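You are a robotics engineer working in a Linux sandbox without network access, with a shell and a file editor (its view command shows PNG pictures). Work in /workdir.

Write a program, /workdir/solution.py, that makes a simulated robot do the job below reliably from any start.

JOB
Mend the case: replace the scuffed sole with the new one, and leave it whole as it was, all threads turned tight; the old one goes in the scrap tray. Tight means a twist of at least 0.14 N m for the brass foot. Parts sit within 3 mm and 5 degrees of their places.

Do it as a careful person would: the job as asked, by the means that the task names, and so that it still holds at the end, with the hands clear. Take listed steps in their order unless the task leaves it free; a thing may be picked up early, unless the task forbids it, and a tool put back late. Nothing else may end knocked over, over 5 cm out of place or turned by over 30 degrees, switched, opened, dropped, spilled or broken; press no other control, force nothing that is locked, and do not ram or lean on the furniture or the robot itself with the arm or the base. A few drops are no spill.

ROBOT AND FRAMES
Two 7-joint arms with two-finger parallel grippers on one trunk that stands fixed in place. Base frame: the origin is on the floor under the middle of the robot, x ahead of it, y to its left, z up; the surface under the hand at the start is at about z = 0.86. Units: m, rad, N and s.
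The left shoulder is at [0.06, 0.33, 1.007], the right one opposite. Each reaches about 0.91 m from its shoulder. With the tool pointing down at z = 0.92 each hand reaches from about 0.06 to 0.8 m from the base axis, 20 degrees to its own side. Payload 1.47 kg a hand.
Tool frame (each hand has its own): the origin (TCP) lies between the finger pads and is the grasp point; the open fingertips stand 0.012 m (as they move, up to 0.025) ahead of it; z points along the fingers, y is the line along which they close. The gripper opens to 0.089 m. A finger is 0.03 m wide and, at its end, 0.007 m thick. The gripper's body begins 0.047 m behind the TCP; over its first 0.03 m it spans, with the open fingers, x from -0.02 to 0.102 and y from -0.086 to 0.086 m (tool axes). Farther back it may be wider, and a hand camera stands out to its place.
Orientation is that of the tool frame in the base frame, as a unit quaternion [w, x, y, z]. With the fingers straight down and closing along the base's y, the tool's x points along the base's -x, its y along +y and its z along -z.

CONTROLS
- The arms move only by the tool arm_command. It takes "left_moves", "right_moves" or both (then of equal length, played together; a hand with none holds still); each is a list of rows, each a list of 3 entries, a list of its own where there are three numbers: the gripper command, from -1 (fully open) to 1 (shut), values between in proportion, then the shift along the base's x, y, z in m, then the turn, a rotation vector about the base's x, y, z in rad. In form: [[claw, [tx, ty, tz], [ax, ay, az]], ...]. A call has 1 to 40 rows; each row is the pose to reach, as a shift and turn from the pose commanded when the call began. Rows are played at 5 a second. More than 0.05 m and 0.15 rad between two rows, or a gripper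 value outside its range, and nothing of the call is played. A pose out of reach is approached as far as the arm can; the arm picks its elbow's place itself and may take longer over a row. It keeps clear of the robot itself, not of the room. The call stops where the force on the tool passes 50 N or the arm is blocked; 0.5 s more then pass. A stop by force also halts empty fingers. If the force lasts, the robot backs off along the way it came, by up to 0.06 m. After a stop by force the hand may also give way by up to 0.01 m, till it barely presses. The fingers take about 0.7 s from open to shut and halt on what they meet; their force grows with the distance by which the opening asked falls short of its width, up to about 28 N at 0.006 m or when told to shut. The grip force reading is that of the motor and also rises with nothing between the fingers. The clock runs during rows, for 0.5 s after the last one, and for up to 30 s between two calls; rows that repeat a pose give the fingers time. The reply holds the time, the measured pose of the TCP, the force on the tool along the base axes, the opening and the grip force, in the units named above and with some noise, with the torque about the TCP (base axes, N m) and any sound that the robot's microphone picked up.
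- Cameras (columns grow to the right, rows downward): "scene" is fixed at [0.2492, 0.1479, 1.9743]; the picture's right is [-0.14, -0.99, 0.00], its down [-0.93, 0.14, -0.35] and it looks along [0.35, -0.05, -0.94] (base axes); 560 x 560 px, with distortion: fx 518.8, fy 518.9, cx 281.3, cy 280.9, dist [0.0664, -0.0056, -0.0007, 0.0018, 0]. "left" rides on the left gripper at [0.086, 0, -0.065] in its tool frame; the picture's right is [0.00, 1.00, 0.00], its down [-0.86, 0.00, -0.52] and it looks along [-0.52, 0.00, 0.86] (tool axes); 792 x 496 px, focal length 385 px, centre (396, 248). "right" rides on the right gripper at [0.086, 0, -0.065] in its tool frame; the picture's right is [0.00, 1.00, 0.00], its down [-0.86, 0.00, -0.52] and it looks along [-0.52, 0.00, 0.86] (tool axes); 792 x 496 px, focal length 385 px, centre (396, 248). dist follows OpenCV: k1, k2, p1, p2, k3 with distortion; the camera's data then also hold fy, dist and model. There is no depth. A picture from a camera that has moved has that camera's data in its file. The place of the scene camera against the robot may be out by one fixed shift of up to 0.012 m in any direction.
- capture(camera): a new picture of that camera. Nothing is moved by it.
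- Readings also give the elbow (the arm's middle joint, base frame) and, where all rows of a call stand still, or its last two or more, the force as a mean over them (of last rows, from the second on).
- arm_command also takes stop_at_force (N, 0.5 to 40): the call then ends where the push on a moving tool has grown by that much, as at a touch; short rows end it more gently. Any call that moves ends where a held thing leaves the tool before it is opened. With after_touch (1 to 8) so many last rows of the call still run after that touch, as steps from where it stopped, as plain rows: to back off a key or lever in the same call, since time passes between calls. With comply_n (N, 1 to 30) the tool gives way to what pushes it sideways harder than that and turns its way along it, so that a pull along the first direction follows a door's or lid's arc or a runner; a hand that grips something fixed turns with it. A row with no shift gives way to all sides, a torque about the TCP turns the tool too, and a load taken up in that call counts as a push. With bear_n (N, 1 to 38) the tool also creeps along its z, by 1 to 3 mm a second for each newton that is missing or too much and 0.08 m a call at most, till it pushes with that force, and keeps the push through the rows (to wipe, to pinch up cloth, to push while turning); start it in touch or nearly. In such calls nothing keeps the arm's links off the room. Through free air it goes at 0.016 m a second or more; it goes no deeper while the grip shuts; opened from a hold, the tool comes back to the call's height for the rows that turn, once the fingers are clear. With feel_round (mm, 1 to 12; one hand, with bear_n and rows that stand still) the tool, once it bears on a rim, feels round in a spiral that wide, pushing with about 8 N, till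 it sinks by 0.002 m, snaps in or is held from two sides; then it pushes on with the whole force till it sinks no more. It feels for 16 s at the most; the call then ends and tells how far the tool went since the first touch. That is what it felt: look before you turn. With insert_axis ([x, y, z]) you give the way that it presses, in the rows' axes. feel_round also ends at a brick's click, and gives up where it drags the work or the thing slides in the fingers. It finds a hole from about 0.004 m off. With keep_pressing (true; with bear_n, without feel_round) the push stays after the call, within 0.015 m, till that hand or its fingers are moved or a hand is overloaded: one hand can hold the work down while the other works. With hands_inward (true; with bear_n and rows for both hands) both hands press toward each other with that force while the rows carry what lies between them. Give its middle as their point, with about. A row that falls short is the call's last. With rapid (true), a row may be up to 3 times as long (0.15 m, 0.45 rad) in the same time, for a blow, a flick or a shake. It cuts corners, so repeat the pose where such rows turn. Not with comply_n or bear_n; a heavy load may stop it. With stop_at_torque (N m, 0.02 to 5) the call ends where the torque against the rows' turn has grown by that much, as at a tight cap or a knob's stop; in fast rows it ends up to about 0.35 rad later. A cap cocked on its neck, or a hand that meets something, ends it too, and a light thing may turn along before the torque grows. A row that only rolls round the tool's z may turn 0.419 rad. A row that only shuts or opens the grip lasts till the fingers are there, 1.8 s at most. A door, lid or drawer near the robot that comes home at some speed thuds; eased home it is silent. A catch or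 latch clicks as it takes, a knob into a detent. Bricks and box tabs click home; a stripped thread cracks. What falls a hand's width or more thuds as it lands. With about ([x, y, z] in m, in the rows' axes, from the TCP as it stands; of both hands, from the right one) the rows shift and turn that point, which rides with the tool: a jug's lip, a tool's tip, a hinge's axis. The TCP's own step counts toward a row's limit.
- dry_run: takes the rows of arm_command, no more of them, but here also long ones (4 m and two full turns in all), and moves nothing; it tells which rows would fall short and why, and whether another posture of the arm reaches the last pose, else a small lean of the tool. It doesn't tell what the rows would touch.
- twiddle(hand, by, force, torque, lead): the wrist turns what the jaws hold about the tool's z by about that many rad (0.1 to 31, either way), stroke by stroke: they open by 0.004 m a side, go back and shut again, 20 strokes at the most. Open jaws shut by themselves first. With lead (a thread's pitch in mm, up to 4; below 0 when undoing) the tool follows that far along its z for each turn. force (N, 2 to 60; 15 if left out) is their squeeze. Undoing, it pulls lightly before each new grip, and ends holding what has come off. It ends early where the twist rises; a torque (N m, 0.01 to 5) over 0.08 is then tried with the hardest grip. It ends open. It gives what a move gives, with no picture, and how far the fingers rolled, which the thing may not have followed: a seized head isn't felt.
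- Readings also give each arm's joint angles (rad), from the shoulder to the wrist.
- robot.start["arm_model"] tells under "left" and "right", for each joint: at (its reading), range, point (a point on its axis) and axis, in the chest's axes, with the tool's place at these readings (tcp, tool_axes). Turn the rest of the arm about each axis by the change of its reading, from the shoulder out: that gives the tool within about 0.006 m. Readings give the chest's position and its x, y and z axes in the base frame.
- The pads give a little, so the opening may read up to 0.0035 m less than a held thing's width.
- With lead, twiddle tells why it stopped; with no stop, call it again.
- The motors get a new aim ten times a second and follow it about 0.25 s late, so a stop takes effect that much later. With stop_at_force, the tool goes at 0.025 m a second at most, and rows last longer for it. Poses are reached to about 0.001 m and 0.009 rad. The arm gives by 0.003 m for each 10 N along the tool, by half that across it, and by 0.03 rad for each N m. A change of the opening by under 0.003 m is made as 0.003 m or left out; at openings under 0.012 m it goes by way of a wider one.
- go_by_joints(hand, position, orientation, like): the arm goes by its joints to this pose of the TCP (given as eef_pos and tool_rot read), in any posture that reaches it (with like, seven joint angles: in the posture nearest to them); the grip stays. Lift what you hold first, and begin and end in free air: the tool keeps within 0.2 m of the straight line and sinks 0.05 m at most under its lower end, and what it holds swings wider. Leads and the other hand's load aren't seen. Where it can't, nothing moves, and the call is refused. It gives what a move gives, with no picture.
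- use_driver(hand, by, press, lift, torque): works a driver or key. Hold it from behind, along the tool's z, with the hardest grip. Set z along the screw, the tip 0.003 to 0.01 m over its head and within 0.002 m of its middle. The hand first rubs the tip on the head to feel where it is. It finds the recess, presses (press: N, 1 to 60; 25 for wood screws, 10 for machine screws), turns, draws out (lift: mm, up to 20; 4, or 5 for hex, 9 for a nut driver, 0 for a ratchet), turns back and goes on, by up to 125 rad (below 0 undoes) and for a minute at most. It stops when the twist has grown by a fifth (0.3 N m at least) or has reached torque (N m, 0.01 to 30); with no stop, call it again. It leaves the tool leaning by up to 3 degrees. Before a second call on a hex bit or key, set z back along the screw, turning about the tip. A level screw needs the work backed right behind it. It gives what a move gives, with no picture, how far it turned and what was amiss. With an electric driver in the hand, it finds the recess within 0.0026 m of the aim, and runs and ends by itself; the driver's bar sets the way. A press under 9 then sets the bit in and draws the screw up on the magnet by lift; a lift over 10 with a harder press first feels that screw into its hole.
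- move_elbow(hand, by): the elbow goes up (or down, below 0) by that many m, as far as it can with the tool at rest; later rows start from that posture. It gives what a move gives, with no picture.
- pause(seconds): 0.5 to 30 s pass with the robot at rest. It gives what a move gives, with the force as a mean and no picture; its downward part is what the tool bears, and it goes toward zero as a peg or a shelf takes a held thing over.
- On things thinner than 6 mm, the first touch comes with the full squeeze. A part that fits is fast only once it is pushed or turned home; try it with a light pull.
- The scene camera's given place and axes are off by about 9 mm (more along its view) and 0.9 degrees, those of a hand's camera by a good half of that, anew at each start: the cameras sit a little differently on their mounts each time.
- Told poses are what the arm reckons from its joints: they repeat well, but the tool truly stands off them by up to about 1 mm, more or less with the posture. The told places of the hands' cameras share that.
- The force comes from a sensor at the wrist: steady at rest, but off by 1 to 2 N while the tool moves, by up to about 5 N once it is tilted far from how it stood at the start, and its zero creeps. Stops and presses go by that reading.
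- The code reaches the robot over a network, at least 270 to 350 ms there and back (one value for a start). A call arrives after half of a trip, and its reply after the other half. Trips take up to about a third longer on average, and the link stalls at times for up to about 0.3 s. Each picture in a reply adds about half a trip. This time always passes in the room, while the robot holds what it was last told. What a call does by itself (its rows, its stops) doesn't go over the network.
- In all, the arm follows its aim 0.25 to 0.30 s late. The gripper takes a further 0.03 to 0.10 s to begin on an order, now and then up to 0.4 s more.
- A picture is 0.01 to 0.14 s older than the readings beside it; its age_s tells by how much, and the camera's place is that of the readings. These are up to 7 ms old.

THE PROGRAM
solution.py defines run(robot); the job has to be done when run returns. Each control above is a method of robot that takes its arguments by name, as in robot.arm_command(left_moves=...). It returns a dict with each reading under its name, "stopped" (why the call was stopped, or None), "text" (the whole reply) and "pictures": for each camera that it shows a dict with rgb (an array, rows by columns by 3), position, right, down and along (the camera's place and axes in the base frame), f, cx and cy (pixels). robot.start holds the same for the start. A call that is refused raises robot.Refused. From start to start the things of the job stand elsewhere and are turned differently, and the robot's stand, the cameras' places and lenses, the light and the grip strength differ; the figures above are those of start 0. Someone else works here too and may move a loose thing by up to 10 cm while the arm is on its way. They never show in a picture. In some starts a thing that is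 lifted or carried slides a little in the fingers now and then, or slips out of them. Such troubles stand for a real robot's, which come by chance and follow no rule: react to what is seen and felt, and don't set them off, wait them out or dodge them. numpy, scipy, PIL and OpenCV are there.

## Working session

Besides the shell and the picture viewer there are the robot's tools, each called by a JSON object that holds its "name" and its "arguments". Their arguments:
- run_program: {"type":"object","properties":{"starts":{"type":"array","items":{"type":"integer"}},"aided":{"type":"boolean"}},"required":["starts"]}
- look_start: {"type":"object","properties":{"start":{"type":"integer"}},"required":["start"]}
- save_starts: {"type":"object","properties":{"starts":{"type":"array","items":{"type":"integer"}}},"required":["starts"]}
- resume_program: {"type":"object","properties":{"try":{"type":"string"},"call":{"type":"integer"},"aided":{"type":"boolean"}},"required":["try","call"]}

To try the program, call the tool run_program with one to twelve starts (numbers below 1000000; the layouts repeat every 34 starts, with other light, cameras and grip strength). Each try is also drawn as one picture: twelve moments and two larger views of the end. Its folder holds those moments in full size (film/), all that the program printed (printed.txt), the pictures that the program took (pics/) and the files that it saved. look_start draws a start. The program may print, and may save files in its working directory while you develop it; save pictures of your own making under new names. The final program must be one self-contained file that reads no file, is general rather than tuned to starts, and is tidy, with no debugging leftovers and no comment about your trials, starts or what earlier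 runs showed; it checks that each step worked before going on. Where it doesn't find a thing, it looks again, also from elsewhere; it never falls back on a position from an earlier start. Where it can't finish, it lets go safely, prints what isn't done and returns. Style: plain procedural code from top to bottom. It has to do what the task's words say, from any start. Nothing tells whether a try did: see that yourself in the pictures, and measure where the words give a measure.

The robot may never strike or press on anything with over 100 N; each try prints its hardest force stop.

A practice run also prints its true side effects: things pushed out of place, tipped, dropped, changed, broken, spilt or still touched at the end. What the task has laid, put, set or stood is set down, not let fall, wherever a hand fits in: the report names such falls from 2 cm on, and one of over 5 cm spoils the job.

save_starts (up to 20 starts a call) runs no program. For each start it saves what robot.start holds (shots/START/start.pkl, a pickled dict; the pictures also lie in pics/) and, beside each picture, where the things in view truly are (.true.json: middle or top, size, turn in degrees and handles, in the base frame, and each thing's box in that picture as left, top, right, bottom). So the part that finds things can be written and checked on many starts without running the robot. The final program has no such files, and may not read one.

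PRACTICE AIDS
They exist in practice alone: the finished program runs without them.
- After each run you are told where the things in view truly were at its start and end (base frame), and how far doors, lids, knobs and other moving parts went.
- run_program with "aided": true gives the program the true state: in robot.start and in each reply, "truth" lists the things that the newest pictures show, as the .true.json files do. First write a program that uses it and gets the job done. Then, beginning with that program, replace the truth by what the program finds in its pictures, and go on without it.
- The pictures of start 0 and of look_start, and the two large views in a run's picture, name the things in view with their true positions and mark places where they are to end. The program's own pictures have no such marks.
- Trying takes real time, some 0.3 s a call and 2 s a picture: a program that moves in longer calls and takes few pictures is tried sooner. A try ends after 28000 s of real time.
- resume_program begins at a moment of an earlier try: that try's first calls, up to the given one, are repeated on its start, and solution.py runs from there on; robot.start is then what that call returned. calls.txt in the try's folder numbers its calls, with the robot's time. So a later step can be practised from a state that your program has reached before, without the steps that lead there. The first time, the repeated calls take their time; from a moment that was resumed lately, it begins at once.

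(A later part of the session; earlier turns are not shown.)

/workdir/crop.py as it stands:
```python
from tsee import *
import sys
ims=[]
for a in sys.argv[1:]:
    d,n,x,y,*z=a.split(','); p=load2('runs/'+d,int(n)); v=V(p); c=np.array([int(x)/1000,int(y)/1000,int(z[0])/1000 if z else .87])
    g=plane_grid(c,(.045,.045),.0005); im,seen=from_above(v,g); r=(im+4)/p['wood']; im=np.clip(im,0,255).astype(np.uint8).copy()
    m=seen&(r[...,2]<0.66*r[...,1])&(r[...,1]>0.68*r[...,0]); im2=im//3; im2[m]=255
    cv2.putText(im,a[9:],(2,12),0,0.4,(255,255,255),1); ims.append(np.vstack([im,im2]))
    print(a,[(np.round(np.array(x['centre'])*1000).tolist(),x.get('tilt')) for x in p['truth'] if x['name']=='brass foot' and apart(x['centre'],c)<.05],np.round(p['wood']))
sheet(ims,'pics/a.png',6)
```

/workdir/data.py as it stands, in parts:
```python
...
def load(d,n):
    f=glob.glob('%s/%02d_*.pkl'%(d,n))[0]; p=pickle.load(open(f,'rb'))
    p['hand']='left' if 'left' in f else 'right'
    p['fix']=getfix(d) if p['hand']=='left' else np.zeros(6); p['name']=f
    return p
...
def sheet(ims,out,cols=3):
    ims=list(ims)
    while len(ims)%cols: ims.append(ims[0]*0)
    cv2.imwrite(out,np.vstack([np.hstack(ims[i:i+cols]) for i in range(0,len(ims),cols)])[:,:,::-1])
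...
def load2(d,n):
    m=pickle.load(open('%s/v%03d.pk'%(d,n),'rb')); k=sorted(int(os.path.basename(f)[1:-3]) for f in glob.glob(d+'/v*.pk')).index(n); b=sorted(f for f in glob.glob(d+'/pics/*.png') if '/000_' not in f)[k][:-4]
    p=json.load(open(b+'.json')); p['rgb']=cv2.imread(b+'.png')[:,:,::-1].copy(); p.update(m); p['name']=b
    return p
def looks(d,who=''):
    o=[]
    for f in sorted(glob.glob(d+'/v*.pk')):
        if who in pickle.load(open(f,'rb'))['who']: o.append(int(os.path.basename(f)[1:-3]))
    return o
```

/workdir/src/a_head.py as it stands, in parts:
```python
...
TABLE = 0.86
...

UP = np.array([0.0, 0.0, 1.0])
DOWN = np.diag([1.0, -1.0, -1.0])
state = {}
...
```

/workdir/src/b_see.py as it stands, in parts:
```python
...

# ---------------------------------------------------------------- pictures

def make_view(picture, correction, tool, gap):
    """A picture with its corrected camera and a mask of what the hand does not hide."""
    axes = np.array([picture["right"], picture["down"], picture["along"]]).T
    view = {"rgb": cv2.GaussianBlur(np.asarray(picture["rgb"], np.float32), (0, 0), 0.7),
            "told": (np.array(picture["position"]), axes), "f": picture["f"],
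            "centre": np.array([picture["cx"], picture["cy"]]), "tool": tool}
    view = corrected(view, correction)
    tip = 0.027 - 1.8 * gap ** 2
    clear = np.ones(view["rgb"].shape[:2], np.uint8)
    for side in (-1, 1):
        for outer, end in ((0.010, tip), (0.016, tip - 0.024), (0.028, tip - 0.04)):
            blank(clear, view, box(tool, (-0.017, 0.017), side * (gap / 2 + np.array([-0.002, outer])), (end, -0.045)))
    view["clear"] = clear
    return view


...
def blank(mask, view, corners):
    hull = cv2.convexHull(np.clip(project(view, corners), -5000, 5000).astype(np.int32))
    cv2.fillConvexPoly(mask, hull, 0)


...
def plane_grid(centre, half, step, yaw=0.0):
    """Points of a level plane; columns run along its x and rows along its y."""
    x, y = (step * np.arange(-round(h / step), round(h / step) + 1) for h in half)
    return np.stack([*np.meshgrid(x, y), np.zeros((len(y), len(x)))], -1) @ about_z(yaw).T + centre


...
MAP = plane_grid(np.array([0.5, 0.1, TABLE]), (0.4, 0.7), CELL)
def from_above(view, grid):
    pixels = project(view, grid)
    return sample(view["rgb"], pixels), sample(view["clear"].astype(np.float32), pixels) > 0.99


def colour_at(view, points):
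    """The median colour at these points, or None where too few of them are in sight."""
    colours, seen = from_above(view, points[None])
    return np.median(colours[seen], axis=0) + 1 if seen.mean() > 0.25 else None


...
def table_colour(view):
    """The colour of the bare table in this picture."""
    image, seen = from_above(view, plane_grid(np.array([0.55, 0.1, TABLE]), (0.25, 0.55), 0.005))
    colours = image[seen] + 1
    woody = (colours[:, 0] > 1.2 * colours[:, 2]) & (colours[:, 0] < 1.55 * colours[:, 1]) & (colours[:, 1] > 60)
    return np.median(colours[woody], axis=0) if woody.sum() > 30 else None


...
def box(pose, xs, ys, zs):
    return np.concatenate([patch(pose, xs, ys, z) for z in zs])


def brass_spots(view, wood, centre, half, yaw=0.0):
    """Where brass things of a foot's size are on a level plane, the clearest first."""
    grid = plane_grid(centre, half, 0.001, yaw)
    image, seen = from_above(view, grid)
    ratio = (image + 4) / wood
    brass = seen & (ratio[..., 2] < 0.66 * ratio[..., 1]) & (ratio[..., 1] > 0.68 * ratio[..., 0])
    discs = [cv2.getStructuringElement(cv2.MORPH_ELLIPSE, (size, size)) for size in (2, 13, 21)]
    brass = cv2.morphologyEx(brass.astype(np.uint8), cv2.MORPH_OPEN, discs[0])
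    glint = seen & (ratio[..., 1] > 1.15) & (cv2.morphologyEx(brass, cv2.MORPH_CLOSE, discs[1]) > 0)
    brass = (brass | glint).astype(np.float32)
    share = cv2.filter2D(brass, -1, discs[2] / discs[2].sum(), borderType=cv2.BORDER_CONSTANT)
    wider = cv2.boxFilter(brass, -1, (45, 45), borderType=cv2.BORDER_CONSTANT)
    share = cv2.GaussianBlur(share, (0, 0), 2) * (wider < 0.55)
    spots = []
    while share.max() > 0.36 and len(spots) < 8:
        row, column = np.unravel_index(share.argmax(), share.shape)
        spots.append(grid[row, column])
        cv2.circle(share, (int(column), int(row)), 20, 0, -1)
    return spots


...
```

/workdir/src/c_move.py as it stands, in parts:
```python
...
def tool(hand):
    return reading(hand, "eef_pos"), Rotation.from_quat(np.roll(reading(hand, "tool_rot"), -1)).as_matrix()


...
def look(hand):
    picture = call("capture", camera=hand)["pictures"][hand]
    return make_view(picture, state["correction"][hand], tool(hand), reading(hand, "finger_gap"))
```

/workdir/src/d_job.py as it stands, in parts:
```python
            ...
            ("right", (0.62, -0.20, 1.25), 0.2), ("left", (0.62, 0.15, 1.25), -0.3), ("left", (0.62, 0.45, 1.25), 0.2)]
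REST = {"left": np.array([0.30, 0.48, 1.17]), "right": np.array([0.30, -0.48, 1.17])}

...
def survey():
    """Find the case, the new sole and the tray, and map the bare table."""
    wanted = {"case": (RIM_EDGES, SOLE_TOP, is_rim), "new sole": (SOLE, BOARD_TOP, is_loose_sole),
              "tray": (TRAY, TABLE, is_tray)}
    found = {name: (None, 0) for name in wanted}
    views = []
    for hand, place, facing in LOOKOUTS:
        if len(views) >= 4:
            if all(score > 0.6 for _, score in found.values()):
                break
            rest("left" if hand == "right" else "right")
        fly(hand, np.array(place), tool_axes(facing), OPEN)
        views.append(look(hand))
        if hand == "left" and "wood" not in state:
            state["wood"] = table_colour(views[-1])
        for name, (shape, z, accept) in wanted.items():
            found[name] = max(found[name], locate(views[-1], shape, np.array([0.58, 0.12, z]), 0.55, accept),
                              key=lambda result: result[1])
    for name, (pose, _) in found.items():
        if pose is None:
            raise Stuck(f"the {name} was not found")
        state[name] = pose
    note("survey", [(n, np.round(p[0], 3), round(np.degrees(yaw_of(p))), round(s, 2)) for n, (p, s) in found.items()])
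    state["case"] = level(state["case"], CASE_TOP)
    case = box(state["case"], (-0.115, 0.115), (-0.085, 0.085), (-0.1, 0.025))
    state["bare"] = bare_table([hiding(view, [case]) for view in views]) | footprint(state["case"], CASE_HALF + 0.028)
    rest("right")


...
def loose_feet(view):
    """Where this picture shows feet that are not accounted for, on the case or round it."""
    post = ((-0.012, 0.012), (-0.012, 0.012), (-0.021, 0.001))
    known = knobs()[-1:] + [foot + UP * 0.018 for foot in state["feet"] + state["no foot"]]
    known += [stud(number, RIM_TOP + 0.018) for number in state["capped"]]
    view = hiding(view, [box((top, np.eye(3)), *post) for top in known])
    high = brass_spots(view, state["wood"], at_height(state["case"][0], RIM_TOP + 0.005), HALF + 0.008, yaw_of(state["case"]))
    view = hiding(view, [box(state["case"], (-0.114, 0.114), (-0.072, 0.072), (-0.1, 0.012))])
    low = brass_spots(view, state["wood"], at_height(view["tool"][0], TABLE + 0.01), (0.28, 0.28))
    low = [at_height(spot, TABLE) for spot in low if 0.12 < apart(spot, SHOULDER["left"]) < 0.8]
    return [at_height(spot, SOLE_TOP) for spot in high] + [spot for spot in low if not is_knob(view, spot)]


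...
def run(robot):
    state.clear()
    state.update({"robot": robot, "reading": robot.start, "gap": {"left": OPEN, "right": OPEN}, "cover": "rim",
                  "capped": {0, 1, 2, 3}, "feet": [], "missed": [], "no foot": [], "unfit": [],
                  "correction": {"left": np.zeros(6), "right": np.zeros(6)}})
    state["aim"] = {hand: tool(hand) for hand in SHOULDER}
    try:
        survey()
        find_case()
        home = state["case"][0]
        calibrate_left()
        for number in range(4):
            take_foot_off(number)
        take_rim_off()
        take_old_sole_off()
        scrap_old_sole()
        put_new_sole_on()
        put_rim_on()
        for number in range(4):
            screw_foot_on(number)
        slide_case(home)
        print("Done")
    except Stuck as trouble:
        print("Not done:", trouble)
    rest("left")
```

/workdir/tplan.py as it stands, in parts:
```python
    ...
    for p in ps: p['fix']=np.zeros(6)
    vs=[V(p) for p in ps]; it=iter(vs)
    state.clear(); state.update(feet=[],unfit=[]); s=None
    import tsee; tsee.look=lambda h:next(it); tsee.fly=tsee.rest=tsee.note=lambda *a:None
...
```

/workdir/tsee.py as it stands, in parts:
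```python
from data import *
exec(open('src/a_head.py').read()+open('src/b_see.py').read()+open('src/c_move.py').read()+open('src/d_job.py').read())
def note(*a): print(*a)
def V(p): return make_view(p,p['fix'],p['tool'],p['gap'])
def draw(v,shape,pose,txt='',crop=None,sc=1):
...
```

View /workdir/pics/a.png

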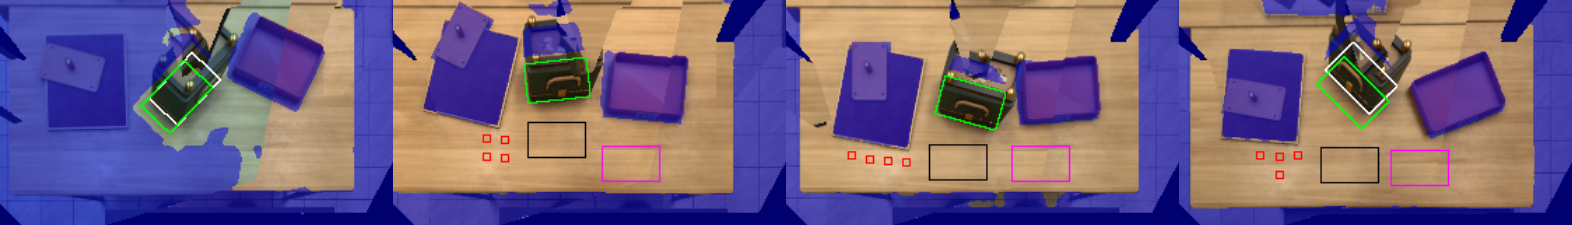

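```bash
cd /workdir && cat > t9.py <<'E'
from tsee import *
import sys
ims=[]
for d in sorted(glob.glob('runs/01[023]_*')):
    row=[]
    for n in looks(d,'survey')[:4]:
        p=load2(d,n); p['fix']=np.zeros(6); v=V(p)
        image, seen = from_above(v, plane_grid(np.array([0.33, 0.1, TABLE]), (0.07, 0.45), 0.005))
        m=np.median(image[seen],0) if seen.sum()>50 else np.ones(3)
        w=table_colour(v)
        row.append('%s %s/%s'%(p['hand'][0],np.round(w).astype(int) if w is not None else None,np.round(m[0]/m[2],2)))
        if d.endswith('17'): ims.append(cv2.resize(p['rgb'],None,fx=.6,fy=.6))
    print(d[5:],*row)
sheet(ims,'pics/a.png',2)
E
python t9.py
```

```text
010_start22 l [238 178 122]/1.87 r [203 149 100]/1.96 r [185 136  91]/2.06 l [221 167 115]/1.94
010_start32 l [192 155 109]/1.69 r [193 156 109]/1.71 r [179 145 101]/1.76 l [223 179 127]/1.71
010_start9 l [179 142 106]/1.62 r [164 132  99]/1.58 r [156 126  95]/1.68 l [191 150 111]/1.69
012_start0 l [181 149 112]/1.55 r [208 168 134]/1.5 r [193 154 123]/1.56 l [199 164 126]/1.61
012_start1 l [170 134  94]/1.75 r [163 127  89]/1.75 r [164 130  92]/1.87 l [164 127  89]/1.9
012_start10 l [165 135  98]/1.59 r [164 133  94]/1.68 r [151 123  86]/1.83 l [180 146 105]/1.68
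012_start11 l [173 144 106]/1.6 r [186 148 105]/1.69 r [186 143 103]/1.81 l [176 147 108]/1.69
012_start12 l [154 128  96]/1.57 r [154 126  95]/1.56 r [146 119  90]/1.65 l [159 129  96]/1.66
012_start15 l [193 162 122]/1.51 r [151 122  89]/1.64 r [172 137 100]/1.74 l [204 171 129]/1.58
012_start2 l [176 142 104]/1.63 r [150 119  87]/1.67 r [155 123  91]/1.73 l [165 133  96]/1.71
012_start22 l [238 178 122]/1.87 r [203 149 100]/1.96 r [185 136  91]/2.06 l [222 167 115]/1.94
012_start3 l [198 152 104]/1.83 r [185 150 107]/1.69 r [187 155 110]/1.77 l [187 144  97]/1.92
012_start5 l [201 155 105]/1.84 r [180 132  87]/2.0 r [180 134  89]/2.1 l [215 168 115]/1.95
012_start6 l [189 157 117]/1.54 r [177 142 103]/1.62 r [185 149 109]/1.73 l [203 167 123]/1.59
012_start8 l [191 151 102]/1.79 r [190 148 100]/1.82 r [162 127  86]/1.99 l [183 143  96]/1.88
013_start13 l [176 138  95]/1.81 r [167 134  93]/1.79 r [175 141  99]/1.9 l [193 153 107]/1.92
013_start14 l [191 161 124]/1.46 r [184 156 123]/1.46 r [197 168 133]/1.51 l [205 170 131]/1.48
013_start16 l [185 147 107]/1.69 r [171 135  97]/1.71 r [165 130  94]/1.8 l [200 158 114]/1.75
013_start17 l [152 130 105]/1.03 r [182 150 114]/1.52 r [189 156 119]/1.63 l [159 158 121]/1.08
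013_start18 l [211 156 108]/1.87 r [171 137  96]/1.73 r [173 138  97]/1.84 l [211 156 107]/1.93
013_start19 l [211 169 132]/1.55 r [170 139 105]/1.54 r [169 134 104]/1.61 l [217 176 138]/1.64
013_start20 l [182 143  98]/1.77 r [215 173 122]/1.71 r [183 148 104]/1.84 l [197 153 103]/1.87
013_start21 l [182 142 103]/1.7 r [202 161 112]/1.73 r [202 159 113]/1.81 l [177 138  99]/1.78
013_start4 l [200 154 107]/1.82 r [179 141  98]/1.81 r [159 128  89]/1.95 l [185 143  96]/1.93
013_start7 l [201 160 116]/1.65 r [179 144 103]/1.67 r [181 146 105]/1.8 l [193 151 108]/1.79
```

View /workdir/pics/a.png

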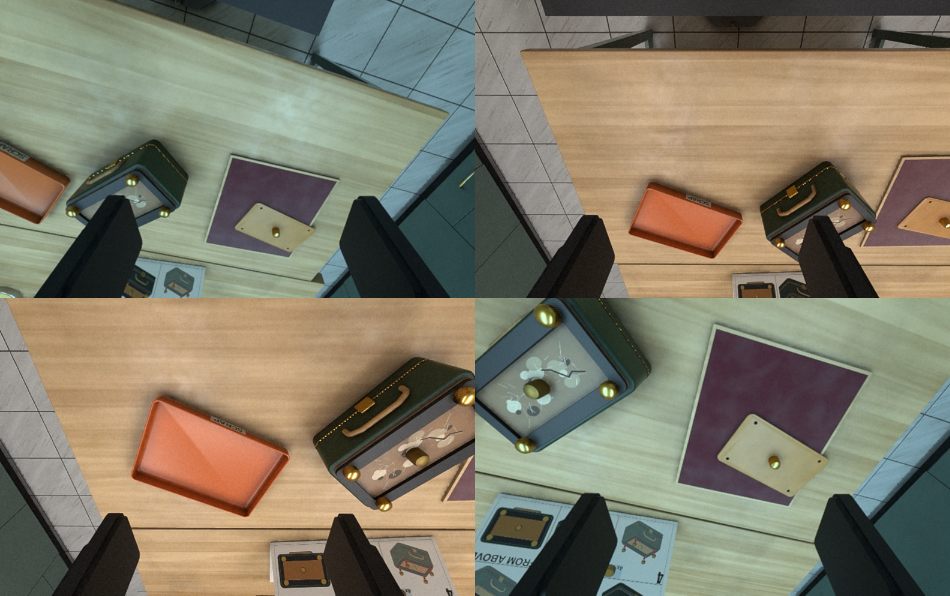

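```bash
cd /workdir && ls shots | tr '\n' ' '; ls shots/17 shots/17/pics
```

```text
0 1 10 100 11 12 13 14 15 16 17 18 19 2 20 21 22 23 24 25 26 27 28 29 3 30 31 32 33 34 4 5 55 6 66 68 7 8 89 9 shots/17:
pics
start.pkl

shots/17/pics:
000_left.json
000_left.png
000_left.true.json
000_right.json
000_right.png
000_right.true.json
000_scene.json
000_scene.png
000_scene.true.json
```

{"name": "save_starts", "arguments": {"starts": [1000,1001,1002,1003,1004,1005,1006,1007,1008,1009,1010,1011,1012,1013,1014,1015,1016,1017,1018,1019]}}

```text
shots/1000: start.pkl, pics/000_scene.true.json, pics/000_right.true.json, pics/000_left.true.json
shots/1001: start.pkl, pics/000_scene.true.json, pics/000_right.true.json, pics/000_left.true.json
shots/1002: start.pkl, pics/000_scene.true.json, pics/000_right.true.json, pics/000_left.true.json
shots/1003: start.pkl, pics/000_scene.true.json, pics/000_right.true.json, pics/000_left.true.json
shots/1004: start.pkl, pics/000_scene.true.json, pics/000_right.true.json, pics/000_left.true.json
shots/1005: start.pkl, pics/000_scene.true.json, pics/000_right.true.json, pics/000_left.true.json
shots/1006: start.pkl, pics/000_scene.true.json, pics/000_right.true.json, pics/000_left.true.json
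shots/1007: start.pkl, pics/000_scene.true.json, pics/000_right.true.json, pics/000_left.true.json
shots/1008: start.pkl, pics/000_scene.true.json, pics/000_right.true.json, pics/000_left.true.json
shots/1009: start.pkl, pics/000_scene.true.json, pics/000_right.true.json, pics/000_left.true.json
shots/1010: start.pkl, pics/000_scene.true.json, pics/000_right.true.json, pics/000_left.true.json
shots/1011: start.pkl, pics/000_scene.true.json, pics/000_right.true.json, pics/000_left.true.json
shots/1012: start.pkl, pics/000_scene.true.json, pics/000_right.true.json, pics/000_left.true.json
shots/1013: start.pkl, pics/000_scene.true.json, pics/000_right.true.json, pics/000_left.true.json
shots/1014: start.pkl, pics/000_scene.true.json, pics/000_right.true.json, pics/000_left.true.json
shots/1015: start.pkl, pics/000_scene.true.json, pics/000_right.true.json, pics/000_left.true.json
shots/1016: start.pkl, pics/000_scene.true.json, pics/000_right.true.json, pics/000_left.true.json
shots/1017: start.pkl, pics/000_scene.true.json, pics/000_right.true.json, pics/000_left.true.json
shots/1018: start.pkl, pics/000_scene.true.json, pics/000_right.true.json, pics/000_left.true.json
shots/1019: start.pkl, pics/000_scene.true.json, pics/000_right.true.json, pics/000_left.true.json
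```

{"name": "save_starts", "arguments": {"starts": [1020,1021,1022,1023,1024,1025,1026,1027,1028,1029,1030,1031,1032,1033,1034,1035,1036,1037,1038,1039]}}

```text
shots/1020: start.pkl, pics/000_scene.true.json, pics/000_right.true.json, pics/000_left.true.json
shots/1021: start.pkl, pics/000_scene.true.json, pics/000_right.true.json, pics/000_left.true.json
shots/1022: start.pkl, pics/000_scene.true.json, pics/000_right.true.json, pics/000_left.true.json
shots/1023: start.pkl, pics/000_scene.true.json, pics/000_right.true.json, pics/000_left.true.json
shots/1024: start.pkl, pics/000_scene.true.json, pics/000_right.true.json, pics/000_left.true.json
shots/1025: start.pkl, pics/000_scene.true.json, pics/000_right.true.json, pics/000_left.true.json
shots/1026: start.pkl, pics/000_scene.true.json, pics/000_right.true.json, pics/000_left.true.json
shots/1027: start.pkl, pics/000_scene.true.json, pics/000_right.true.json, pics/000_left.true.json
shots/1028: start.pkl, pics/000_scene.true.json, pics/000_right.true.json, pics/000_left.true.json
shots/1029: start.pkl, pics/000_scene.true.json, pics/000_right.true.json, pics/000_left.true.json
shots/1030: start.pkl, pics/000_scene.true.json, pics/000_right.true.json, pics/000_left.true.json
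shots/1031: start.pkl, pics/000_scene.true.json, pics/000_right.true.json, pics/000_left.true.json
shots/1032: start.pkl, pics/000_scene.true.json, pics/000_right.true.json, pics/000_left.true.json
shots/1033: start.pkl, pics/000_scene.true.json, pics/000_right.true.json, pics/000_left.true.json
shots/1034: start.pkl, pics/000_scene.true.json, pics/000_right.true.json, pics/000_left.true.json
shots/1035: start.pkl, pics/000_scene.true.json, pics/000_right.true.json, pics/000_left.true.json
shots/1036: start.pkl, pics/000_scene.true.json, pics/000_right.true.json, pics/000_left.true.json
shots/1037: start.pkl, pics/000_scene.true.json, pics/000_right.true.json, pics/000_left.true.json
shots/1038: start.pkl, pics/000_scene.true.json, pics/000_right.true.json, pics/000_left.true.json
shots/1039: start.pkl, pics/000_scene.true.json, pics/000_right.true.json, pics/000_left.true.json
```

```bash
cd /workdir && cat > t10.py <<'E'
from tsee import *
import sys
S=sorted(int(x) for x in os.listdir('shots'))
ims={'left':[],'right':[]}; st=[]
for s in S:
    r=pickle.load(open('shots/%d/start.pkl'%s,'rb'))
    for h in ('left','right'):
        p=r['pictures'][h]; state['reading']=r
        v=make_view(p,np.zeros(6),tool(h),0.089)
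        image, seen = from_above(v, plane_grid(np.array([0.33, 0.1, TABLE]), (0.07, 0.45), 0.005))
        m=np.median(image[seen],0); g=np.asarray(p['rgb'],np.float32)
        noise=np.median(abs(g-cv2.GaussianBlur(g,(0,0),1.0))[...,1])
        st.append((s,h,*m,m[0]/m[1],m[2]/m[1],noise,(g>=254).any(-1).mean()))
        im=cv2.resize(np.asarray(p['rgb']),(158,99),interpolation=cv2.INTER_AREA); cv2.putText(im,str(s),(2,12),0,.45,(0,0,255),1); ims[h].append(im)
A=np.array([x[2:] for x in st]); print(np.round(np.percentile(A,[0,2,10,50,90,98,100],axis=0),2))
for x in st:
    if not(1.12<x[5]<1.38 and .62<x[6]<.85 and 110<x[3]<195): print(x[:2],np.round(x[2:],2))
sheet(ims['left']+ims['right'],'pics/a.png',12)
E
python t10.py
```

```text
[[1.3332e+02 1.0589e+02 7.0840e+01 9.0000e-01 6.4000e-01 5.0000e-01
  0.0000e+00]
 [1.4254e+02 1.1499e+02 7.9500e+01 1.1500e+00 6.6000e-01 5.3000e-01
  0.0000e+00]
 [1.5344e+02 1.2497e+02 8.7110e+01 1.1700e+00 6.8000e-01 6.0000e-01
  0.0000e+00]
 [1.7526e+02 1.4314e+02 1.0389e+02 1.2300e+00 7.2000e-01 8.3000e-01
  0.0000e+00]
 [2.0218e+02 1.6599e+02 1.2154e+02 1.2900e+00 7.7000e-01 1.3300e+00
  0.0000e+00]
 [2.1972e+02 1.8295e+02 1.3638e+02 1.3300e+00 7.8000e-01 1.5100e+00
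  0.0000e+00]
 [2.3492e+02 1.8930e+02 1.4955e+02 1.5200e+00 8.6000e-01 1.6000e+00
  8.0000e-02]]
(17, 'left') [156.76 173.59 149.55   0.9    0.86   0.96   0.  ]
(23, 'right') [169.35 111.41  70.84   1.52   0.64   0.61   0.  ]
(1002, 'right') [133.32 105.89  74.41   1.26   0.7    0.79   0.  ]
(1015, 'left') [134.66 107.3   77.69   1.25   0.72   0.97   0.  ]
```

View /workdir/pics/a.png

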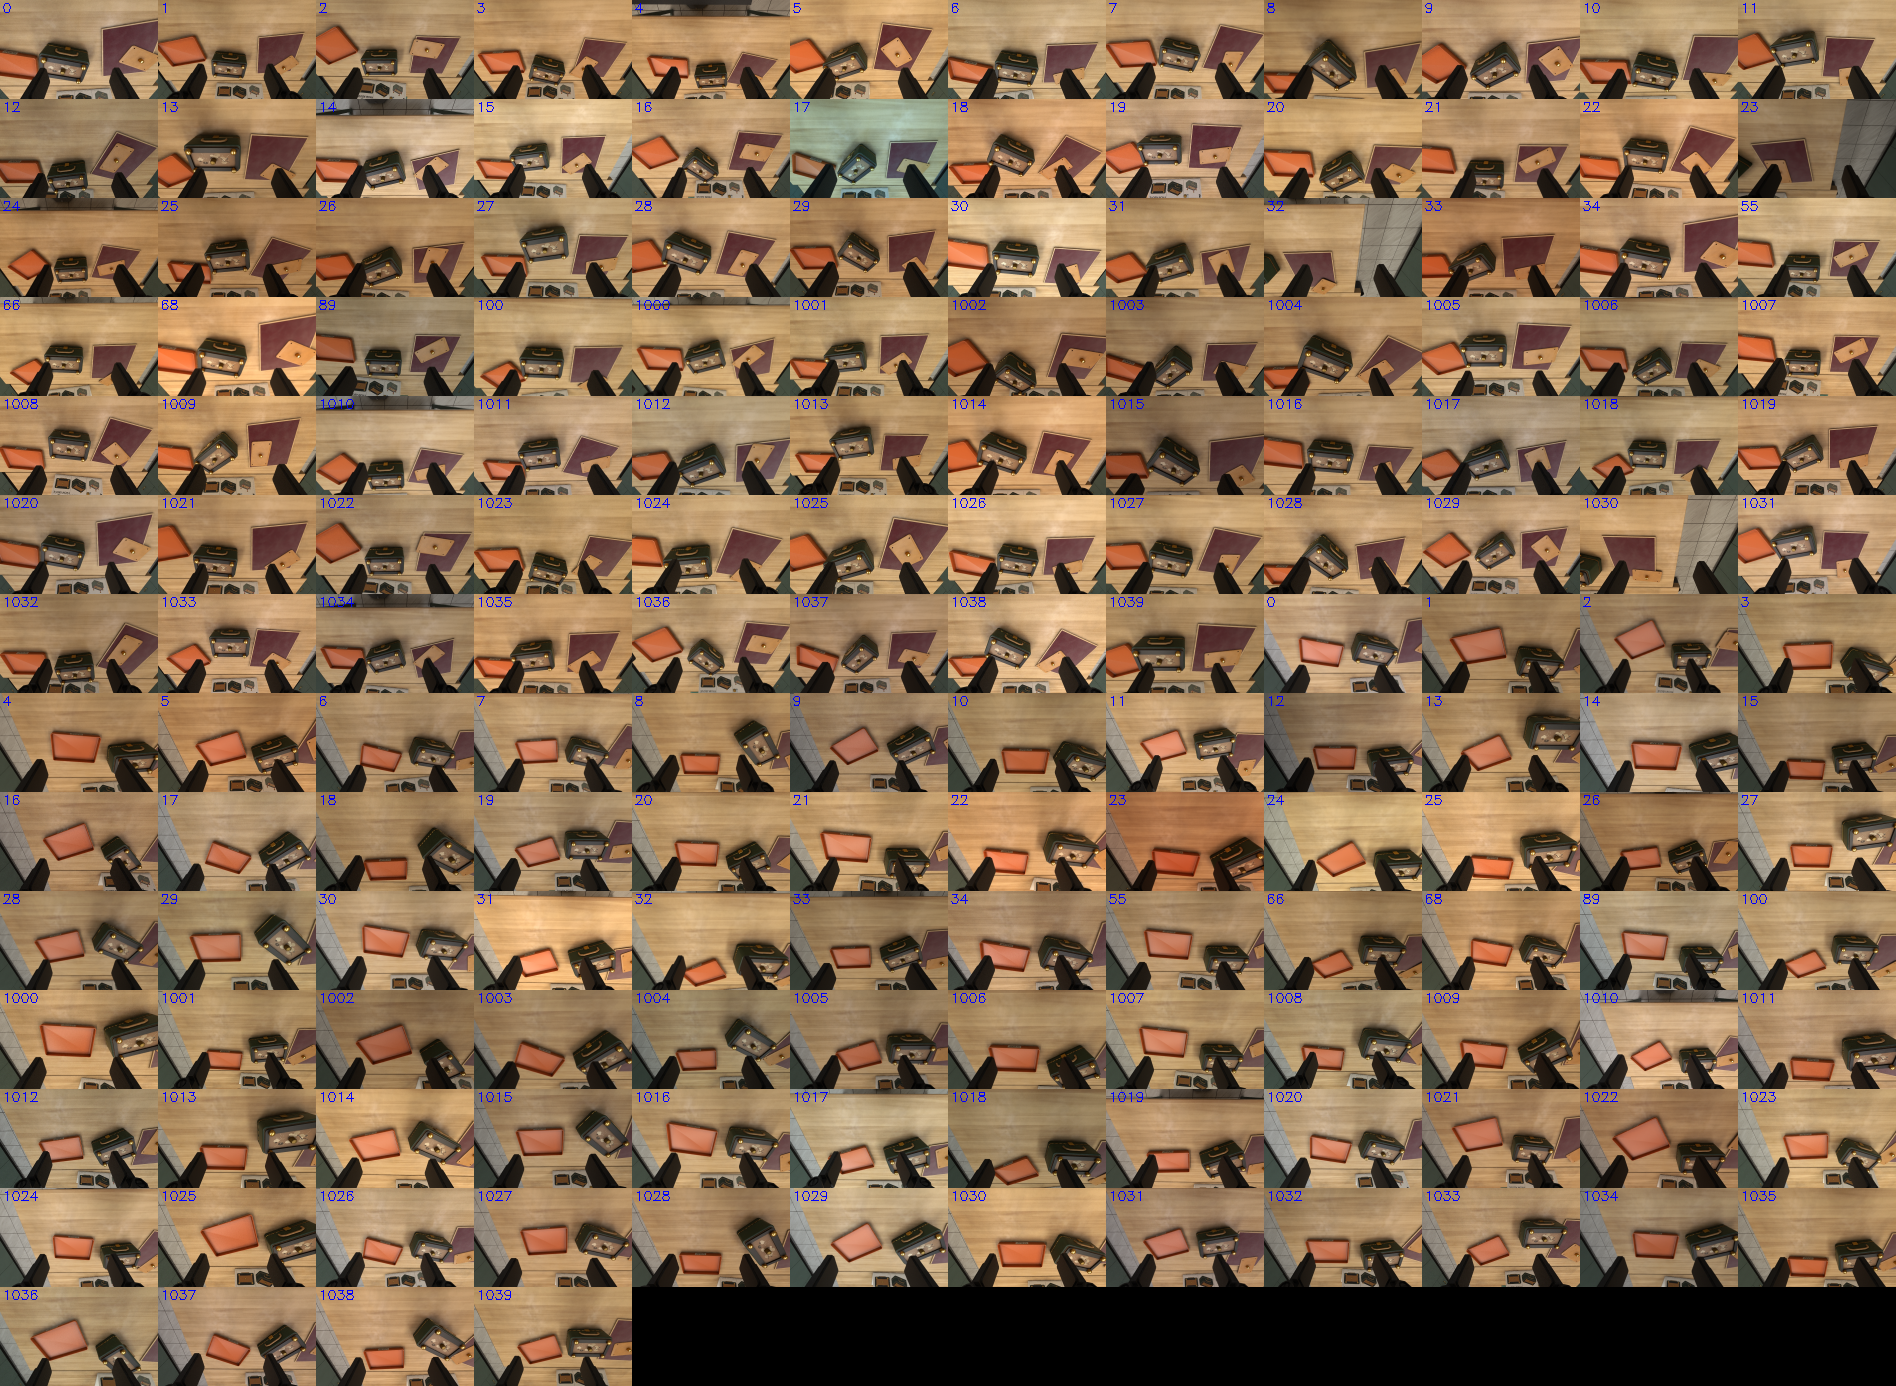

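```bash
cd /workdir && python - <<'E'
from tsee import *
d='runs/013_start17'; ims=[]
for n in looks(d):
    p=load2(d,n)
    if p['hand']=='left': ims.append(cv2.resize(p['rgb'],(198,124),interpolation=cv2.INTER_AREA))
ims=[cv2.resize(cv2.imread(d+'/pics/000_left.png')[:,:,::-1],(198,124))]+ims
sheet(ims,'pics/a.png',6)
# colour steadiness through whole runs
for d in sorted(glob.glob('runs/012_*')):
    o=[]
    for n in looks(d):
        p=load2(d,n)
        if p['hand']=='left' and 'pick_foot' in p['who']:
            w=table_colour(V(p)); o.append((w[0]/w[1],w[2]/w[1],w[1]))
    if o: print(d,len(o),np.round(np.min(o,0),2),np.round(np.max(o,0),2),np.round([p['wood'][0]/p['wood'][1],p['wood'][2]/p['wood'][1],p['wood'][1]],2))
E
```

```text
runs/012_start0 11 [  1.21   0.71 124.94] [  1.25   0.77 155.19] [  1.22   0.75 148.74]
runs/012_start1 12 [ 1.26  0.66 96.55] [  1.32   0.75 145.81] [  1.27   0.7  133.81]
runs/012_start10 10 [  1.18   0.69 133.61] [  1.21   0.72 161.07] [  1.22   0.72 135.06]
runs/012_start15 8 [  1.18   0.7  123.68] [  1.21   0.73 163.93] [  1.19   0.75 162.31]
runs/012_start2 8 [  1.23   0.69 114.23] [  1.26   0.71 136.03] [  1.24   0.73 142.35]
runs/012_start22 10 [  1.31   0.64 141.66] [  1.35   0.69 172.66] [  1.34   0.68 177.82]
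runs/012_start3 8 [  1.27   0.64 132.05] [  1.31   0.69 160.79] [  1.3    0.68 152.3 ]
runs/012_start5 8 [  1.27   0.64 131.11] [  1.31   0.67 155.46] [  1.29   0.68 155.26]
runs/012_start6 8 [  1.18   0.7  139.29] [  1.21   0.74 179.87] [  1.2    0.74 157.13]
runs/012_start8 19 [  1.25   0.65 103.16] [  1.31   0.77 146.53] [  1.26   0.68 151.09]
```

View /workdir/pics/a.png

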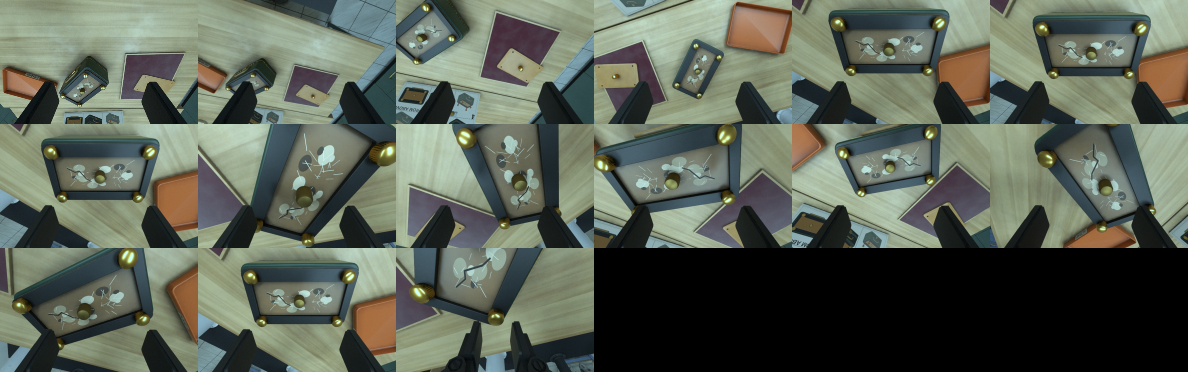

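```bash
cd /workdir && python - <<'E'
from tsee import *
d='runs/013_start17'
bare=pickle.load(open('runs/013_start17/bare.pk','rb'))
for n in looks(d):
    p=load2(d,n)
    if p['hand']!='left': continue
    v=V(p); T=p['truth']
    im,seen=from_above(v,MAP)
    m=seen&(MAP[...,0]>0.22)&(MAP[...,0]<0.76)&(MAP[...,1]>-0.3)&(MAP[...,1]<0.36)&(im[...,1]>100)&(im[...,0]<1.3*im[...,1])
    w=np.median(im[m],0); a=p['rgb'].reshape(-1,3).mean(0)
    print(n,m.sum(),np.round(w),np.round([w[0]/w[1],w[2]/w[1]],2),'mean',np.round(a),np.round([a[0]/a[1],a[2]/a[1]],2))
for s,h in ((17,'left'),(17,'right'),(17,'scene'),(23,'right'),(23,'left'),(23,'scene'),(0,'scene'),(0,'left')):
    a=cv2.imread('shots/%d/pics/000_%s.png'%(s,h))[:,:,::-1].reshape(-1,3).mean(0); print(s,h,np.round(a),np.round([a[0]/a[1],a[2]/a[1]],2))
a=cv2.imread('runs/013_start17/pics/000_left.png')[:,:,::-1].reshape(-1,3).mean(0); print(np.round(a),np.round([a[0]/a[1],a[2]/a[1]],2))
E
```

```text
2 7763 [146. 160. 137.] [0.91 0.86] mean [109. 123. 111.] [0.89 0.9 ]
8 3316 [151. 167. 143.] [0.91 0.86] mean [111. 122. 111.] [0.91 0.9 ]
14 9648 [144. 153. 125.] [0.94 0.82] mean [129. 134. 115.] [0.96 0.86]
17 7595 [134. 145. 117.] [0.92 0.81] mean [104. 109.  92.] [0.95 0.84]
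19 7831 [140. 152. 123.] [0.92 0.81] mean [110. 116.  98.] [0.95 0.84]
31 7581 [141. 153. 124.] [0.92 0.81] mean [110. 117.  99.] [0.94 0.85]
33 3540 [135. 147. 122.] [0.92 0.83] mean [ 98. 107.  95.] [0.91 0.89]
35 3545 [144. 158. 130.] [0.91 0.82] mean [110. 120. 107.] [0.92 0.89]
37 2955 [134. 146. 128.] [0.92 0.88] mean [100. 110. 101.] [0.9  0.91]
39 3688 [147. 163. 141.] [0.91 0.87] mean [112. 120. 108.] [0.93 0.9 ]
41 5763 [138. 150. 124.] [0.92 0.83] mean [110. 119. 102.] [0.92 0.86]
43 5385 [129. 140. 113.] [0.92 0.81] mean [ 93. 100.  85.] [0.93 0.85]
45 7715 [145. 157. 127.] [0.92 0.81] mean [113. 120. 102.] [0.94 0.85]
48 3298 [127. 138. 112.] [0.92 0.81] mean [ 98. 108.  95.] [0.91 0.87]
17 left [123. 134. 116.] [0.92 0.87]
17 right [148. 123.  96.] [1.2  0.78]
17 scene [148. 126. 101.] [1.18 0.8 ]
23 right [143.  93.  59.] [1.54 0.64]
23 left [101.  86.  68.] [1.18 0.79]
23 scene [133. 109.  85.] [1.22 0.77]
0 scene [145. 129. 108.] [1.13 0.84]
0 left [146. 116.  90.] [1.25 0.77]
[123. 134. 116.] [0.92 0.87]
```

```bash
cd /workdir && python - <<'E'
import re
def sub(f,a,b,c=1):
    s=open(f).read(); assert s.count(a)>=1,(f,a); open(f,'w').write(s.replace(a,b) if c==0 else s.replace(a,b,c))
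sub('src/a_head.py','UP = np.array','WOOD = np.array([180.0, 145.0, 107.0])\n\nUP = np.array')
sub('src/b_see.py','''def make_view(picture, correction, tool, gap):
    """A picture with its corrected camera and a mask of what the hand does not hide."""''','''def make_view(picture, correction, gain, hand_pose, gap):
    """A white-balanced picture with its corrected camera and a mask of what the hand does not hide."""''')
sub('src/b_see.py','np.asarray(picture["rgb"], np.float32), (0, 0), 0.7)','np.float32(picture["rgb"] * gain), (0, 0), 0.7)')
sub('src/b_see.py','"tool": tool}','"tool": hand_pose}')
sub('src/b_see.py','blank(clear, view, box(tool, (-0.017','blank(clear, view, box(hand_pose, (-0.017')
sub('src/b_see.py','def brass_spots(view, wood, centre','def brass_spots(view, centre')
sub('src/b_see.py','ratio = (image + 4) / wood\n    brass','ratio = (image + 4) / WOOD\n    brass')
sub('src/d_job.py','brass_spots(view, state["wood"], ','brass_spots(view, ',0)
sub('src/c_move.py','state["correction"][hand], tool(hand)','state["correction"][hand], state["gain"][hand], tool(hand)')
sub('src/d_job.py','''        views.append(look(hand))
        if hand == "left" and "wood" not in state:
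            state["wood"] = table_colour(views[-1])
''','''        if len(views) < 2:
            state["gain"][hand] = WOOD / colour_at(look(hand), NEAR_TABLE)
        views.append(look(hand))
''')
sub('src/d_job.py','REST = {','NEAR_TABLE = plane_grid(np.array([0.36, 0.1, TABLE]), (0.08, 0.35), 0.01).reshape(-1, 3)\nREST = {')
sub('src/d_job.py','''"correction": {"left": np.zeros(6), "right": np.zeros(6)}})''','''"correction": {"left": np.zeros(6), "right": np.zeros(6)}, "gain": {"left": 1.0, "right": 1.0}})''')
sub('tsee.py',"def V(p): return make_view(p,p['fix'],p['tool'],p['gap'])",'''_G={}
def gain_of(p):
    if 'gain' in p.get('state',{}): return p['state']['gain'][p['hand']]
    d=p['name'].split('/pics')[0]
    if (d,p['hand']) not in _G:
        q=load2(d,looks(d,'survey')[p['hand']=='right']); _G[d,p['hand']]=WOOD/colour_at(make_view(q,np.zeros(6),1.0,q['tool'],q['gap']),NEAR_TABLE)
    return _G[d,p['hand']]
def V(p): return make_view(p,p['fix'],gain_of(p),p['tool'],p['gap'])''')
sub('crop.py',"r=(im+4)/p['wood']","r=(im+4)/WOOD"); sub('crop.py',",np.round(p['wood']))",")")
sub('tplan.py',"vs=[V(p) for p in ps]; it=iter(vs)","vs=[V(p) for p in ps]; it=iter(vs if 'gain' in ps[0].get('state',{}) else [vs[0],vs[0],vs[1]]+vs[1:])")
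sub('tplan.py',"state.update(feet=[],unfit=[])","state.update(feet=[],unfit=[],gain={})")
E
python tplan.py runs/013_start17 runs/012_start22 runs/012_start12 runs/013_start14; python t7.py runs/012_start{0,8,22} runs/013_start{4,7,13,14,16,18,19,20,21} | cut -c1-200
```

```text
013_start17 slide [0. 0.] reach 0.638 sole 0.46 0.38 rim 0.28 feet [0.29 0.56 0.38 0.33] 0.3
012_start22 slide [0. 0.] reach 0.608 sole 0.46 0.36 rim 0.27 feet [0.36 0.32 0.31 0.24] 0.3
012_start12 slide [-0.074  0.031] reach 0.617 sole 0.46 0.36 rim 0.33 feet [0.28 0.3  0.57 0.35] 0.3
013_start14 slide [0. 0.] reach 0.606 sole 0.49 0.42 rim 0.34 feet [0.34 0.3  0.44 0.4 ] 0.3
runs/012_start0 ok 62
t8 350 find<put_rim_on miss (306, 525, 868, 0) false
t8 412 find<find_case miss false (385, 277, 860)
t8 414 find_foot<pick_ miss false (383, 277, 860) (311, 520, 860)
t8 416 find_foot<pick_ miss false (384, 276, 860) (313, 518, 860) (304, 536, 860)
runs/012_start8 ok 71
22 242 find<put_new_so miss false (381, 499, 860)
22 341 pick_foot<g miss (240, 490, 868, 0) false
runs/012_start22 ok 56
t4 490 find_foot<pick_ miss (487, 103, 980, 0) false
t4 492 find_foot<pick_ miss (522, 167, 973, 0) (487, 103, 980, 0) false (501, 24, 860) (499, 44, 860) (523, 66, 860) (525, 86, 860)
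t4 505 find_foot<pick_ miss (431, 142, 980, 18) (525, 221, 1010, 18) false (560, 222, 965) (580, 225, 965) (464, 96, 860) (469, 69, 860) (518, 110, 860) (451, 80, 860) (482, 85, 860) (509, 92, 860) (5
t4 507 find_foot<pick_ miss (525, 221, 1010, 18) false (551, 216, 965) (464, 92, 860) (473, 74, 860) (446, 82, 860) (443, 62, 860)
t4 516 find_foot<pick_ miss (523, 221, 1010, 18) false (550, 224, 965) (468, 102, 860) (470, 82, 860)
t4 525 find_foot<pick_ miss (523, 222, 1010, 18) false (549, 217, 965) (461, 91, 860) (470, 73, 860) (443, 82, 860)
runs/013_start4 ok 84
t7 396 find_foot<pick_ miss false (471, 82, 965) (463, 64, 965) (603, 212, 965) (536, 324, 860)
t7 400 find_foot<pick_ miss false (470, 80, 965) (604, 208, 965) (463, 62, 965) (536, 324, 860)
t7 402 find_foot<pick_ miss false (530, 320, 860)
t7 406 find_foot<pick_ miss false (602, 205, 965) (468, 79, 965) (609, 223, 965)
t7 408 find_foot<pick_ miss false (603, 209, 965) (537, 324, 860) (345, 469, 860)
t7 412 find_foot<pick_ miss false (536, 323, 860)
runs/013_start7 ok 64
13 163 find_foot<pick_ miss false (408, 120, 965)
13 165 find_foot<pick_ miss false (333, 492, 860)
13 314 find_foot<pick_ miss false (406, 120, 965)
13 316 find_foot<pick_ miss false (333, 493, 860)
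runs/013_start13 ok 76
14 255 find_foot<pick_ miss false (354, 60, 860)
14 258 pick_foot<g miss false (354, 59, 860)
14 428 find_foot<pick_ miss false (573, 290, 965)
14 535 find_foot<pick_ miss false (579, 287, 965)
runs/013_start14 ok 85
16 154 find_foot<pick_ miss false (394, 296, 860)
16 157 pick_foot<g miss false (395, 296, 860)
16 293 find_foot<pick_ miss false (465, 117, 965)
16 299 find_foot<pick_ miss false (674, 185, 965)
runs/013_start16 ok 58
18 504 find_foot<pick_ miss (316, 195, 868, 146) false
18 508 find_foot<pick_ miss false (607, 151, 965)
18 510 find_foot<pick_ miss false (421, 29, 965)
18 514 find_foot<pick_ miss (316, 195, 868, 146) false
18 516 find_foot<pick_ miss false (330, 453, 860)
18 524 find_foot<pick_ miss false (328, 460, 860)
runs/013_start18 ok 95
19 353 pick_foot<g miss (270, 38, 869, 147) false
19 379 find_foot<pick_ miss false (446, -64, 965)
19 443 find_foot<pick_ miss false (541, 112, 965) (494, 172, 860)
19 445 find_foot<pick_ miss false (535, 113, 965) (494, 171, 860)
runs/013_start19 ok 76
20 161 find_foot<pick_ miss (390, 97, 871, 90) false
20 165 find_foot<pick_ miss false (600, 96, 965)
runs/013_start20 ok 40
21 268 find_foot<pick_ miss (445, 106, 868, 180) false
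21 270 find_foot<pick_ miss false (614, 222, 965)
21 326 pick_foot<g miss false (348, 359, 860)
21 360 pick_foot<g miss false (348, 359, 860)
21 471 pick_foot<g miss false (349, 359, 860)
21 505 pick_foot<g miss false (349, 360, 860)
runs/013_start21 ok 87
```

```bash
cd /workdir && python t7.py runs/013_start7 | head -0; grep -n "DROP\|GOT" runs/013_start7/log.txt | tail -3 | cut -c1-200; python - <<'E'
from tsee import *
for d in ('013_start7','013_start20','013_start18'):
  for n in looks('runs/'+d,'find_foot')[-14:]:
    p=load2('runs/'+d,n); print(d,n,np.round(p['tool'][0]*1000),[(np.round(np.array(x['centre'])*1000).astype(int).tolist(),x.get('tilt')) for x in p['truth'] if x['name']=='brass foot' and x['centre'][2]<0.979])
E
```

```text
478:     DROP 5 [415. 263. 860.] 0.4
525:     GOT 5 62 [([316, 223, 887], 0), ([469, 75, 980], 0), ([604, 208, 980], 0), ([330, 470, 868], 0)]
531:     DROP 6 [563. 237. 860.] 0.85
013_start7 359 [ 390.  301. 1050.] [([388, 301, 868], 0), ([330, 470, 868], 0)]
013_start7 375 [ 325.  220. 1050.] [([316, 224, 868], 0), ([330, 470, 868], 0)]
013_start7 396 [ 563.  236. 1050.] []
013_start7 398 [ 535.  324. 1050.] []
013_start7 400 [ 569.  259. 1100.] []
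013_start7 402 [ 421.  174. 1100.] []
013_start7 404 [ 653.  109. 1099.] []
013_start7 406 [ 505.   26. 1100.] []
013_start7 408 [ 600.  221. 1100.] []
013_start7 410 [ 360.  220. 1100.] []
013_start7 412 [ 600.  540. 1100.] []
013_start7 414 [ 601.  -99. 1101.] []
013_start7 416 [ 360.  539. 1099.] []
013_start7 418 [ 359. -101. 1099.] []
013_start20 143 [ 451.  319. 1050.] [([415, 315, 871], 90), ([331, 390, 868], 0)]
013_start20 145 [ 412.  316. 1050.] [([415, 315, 871], 90), ([331, 390, 868], 0)]
013_start20 161 [ 390.   91. 1050.] [([390, 97, 871], 90), ([331, 390, 868], 0)]
013_start20 163 [ 490.  133. 1100.] [([390, 97, 871], 90), ([331, 390, 868], 0)]
013_start20 165 [ 514.  301. 1100.] [([390, 97, 871], 90), ([331, 390, 868], 0)]
013_start20 167 [ 390.   98. 1050.] [([390, 97, 871], 90), ([331, 390, 868], 0)]
013_start20 169 [ 658.  107. 1100.] [([390, 97, 871], 90), ([331, 390, 868], 0)]
013_start20 171 [ 682.  276. 1100.] [([390, 97, 871], 90), ([331, 390, 868], 0)]
013_start20 173 [ 360.  220. 1100.] [([390, 97, 871], 90), ([331, 390, 868], 0)]
013_start20 175 [ 360. -100. 1100.] [([390, 97, 871], 90), ([331, 390, 868], 0)]
013_start20 177 [ 600.  220. 1101.] [([390, 97, 871], 90), ([331, 390, 868], 0)]
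013_start20 179 [ 601. -100. 1101.] [([390, 97, 871], 90), ([331, 390, 868], 0)]
013_start20 181 [ 360.  540. 1101.] [([390, 97, 871], 90), ([331, 390, 868], 0)]
013_start20 183 [ 601.  540. 1101.] [([390, 97, 871], 90), ([331, 390, 868], 0)]
013_start18 484 [ 638.  309. 1050.] [([630, 307, 877], 147), ([315, 455, 868], 0)]
013_start18 500 [ 315.  195. 1050.] [([316, 195, 868], 146), ([315, 455, 868], 0)]
013_start18 502 [ 411.  150. 1100.] [([316, 195, 868], 146), ([315, 455, 868], 0)]
013_start18 504 [ 322.  194. 1050.] [([316, 195, 868], 146), ([315, 455, 868], 0)]
013_start18 506 [ 685.  382. 1051.] [([316, 195, 868], 146), ([315, 455, 868], 0)]
013_start18 508 [ 454.  -15. 1100.] [([316, 195, 868], 146), ([315, 455, 868], 0)]
013_start18 510 [ 575.  194. 1099.] [([316, 195, 868], 146), ([315, 455, 868], 0)]
013_start18 512 [ 618.   29. 1100.] [([316, 195, 868], 146), ([315, 455, 868], 0)]
013_start18 514 [ 360.  220. 1100.] [([316, 195, 868], 146), ([315, 455, 868], 0)]
013_start18 516 [ 599.  220. 1100.] [([316, 195, 868], 146), ([315, 455, 868], 0)]
013_start18 518 [ 361.  -99. 1100.] [([316, 195, 868], 146), ([315, 455, 868], 0)]
013_start18 520 [ 361.  539. 1100.] [([316, 195, 868], 146), ([315, 455, 868], 0)]
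013_start18 522 [ 600.  -99. 1099.] [([316, 195, 868], 146), ([315, 455, 868], 0)]
013_start18 524 [ 600.  539. 1100.] [([316, 195, 868], 146), ([315, 455, 868], 0)]Exception ignored on flushing sys.stdout:
BrokenPipeError: [Errno 32] Broken pipe
```

```bash
cd /workdir && python crop.py 013_start7,396,536,324 013_start7,398,536,324 013_start7,402,536,324 013_start20,161,390,97 013_start20,167,390,97 013_start20,173,390,97 013_start18,500,316,195 013_start18,504,316,195 013_start18,514,316,195 013_start19,353,270,38 013_start21,268,445,106 012_start22,341,240,490 > /dev/null; python -c "
import cv2; a=cv2.imread('pics/a.png'); cv2.imwrite('pics/a.png',cv2.resize(a,None,fx=1.4,fy=1.4))"
```

```text
(no output)
```

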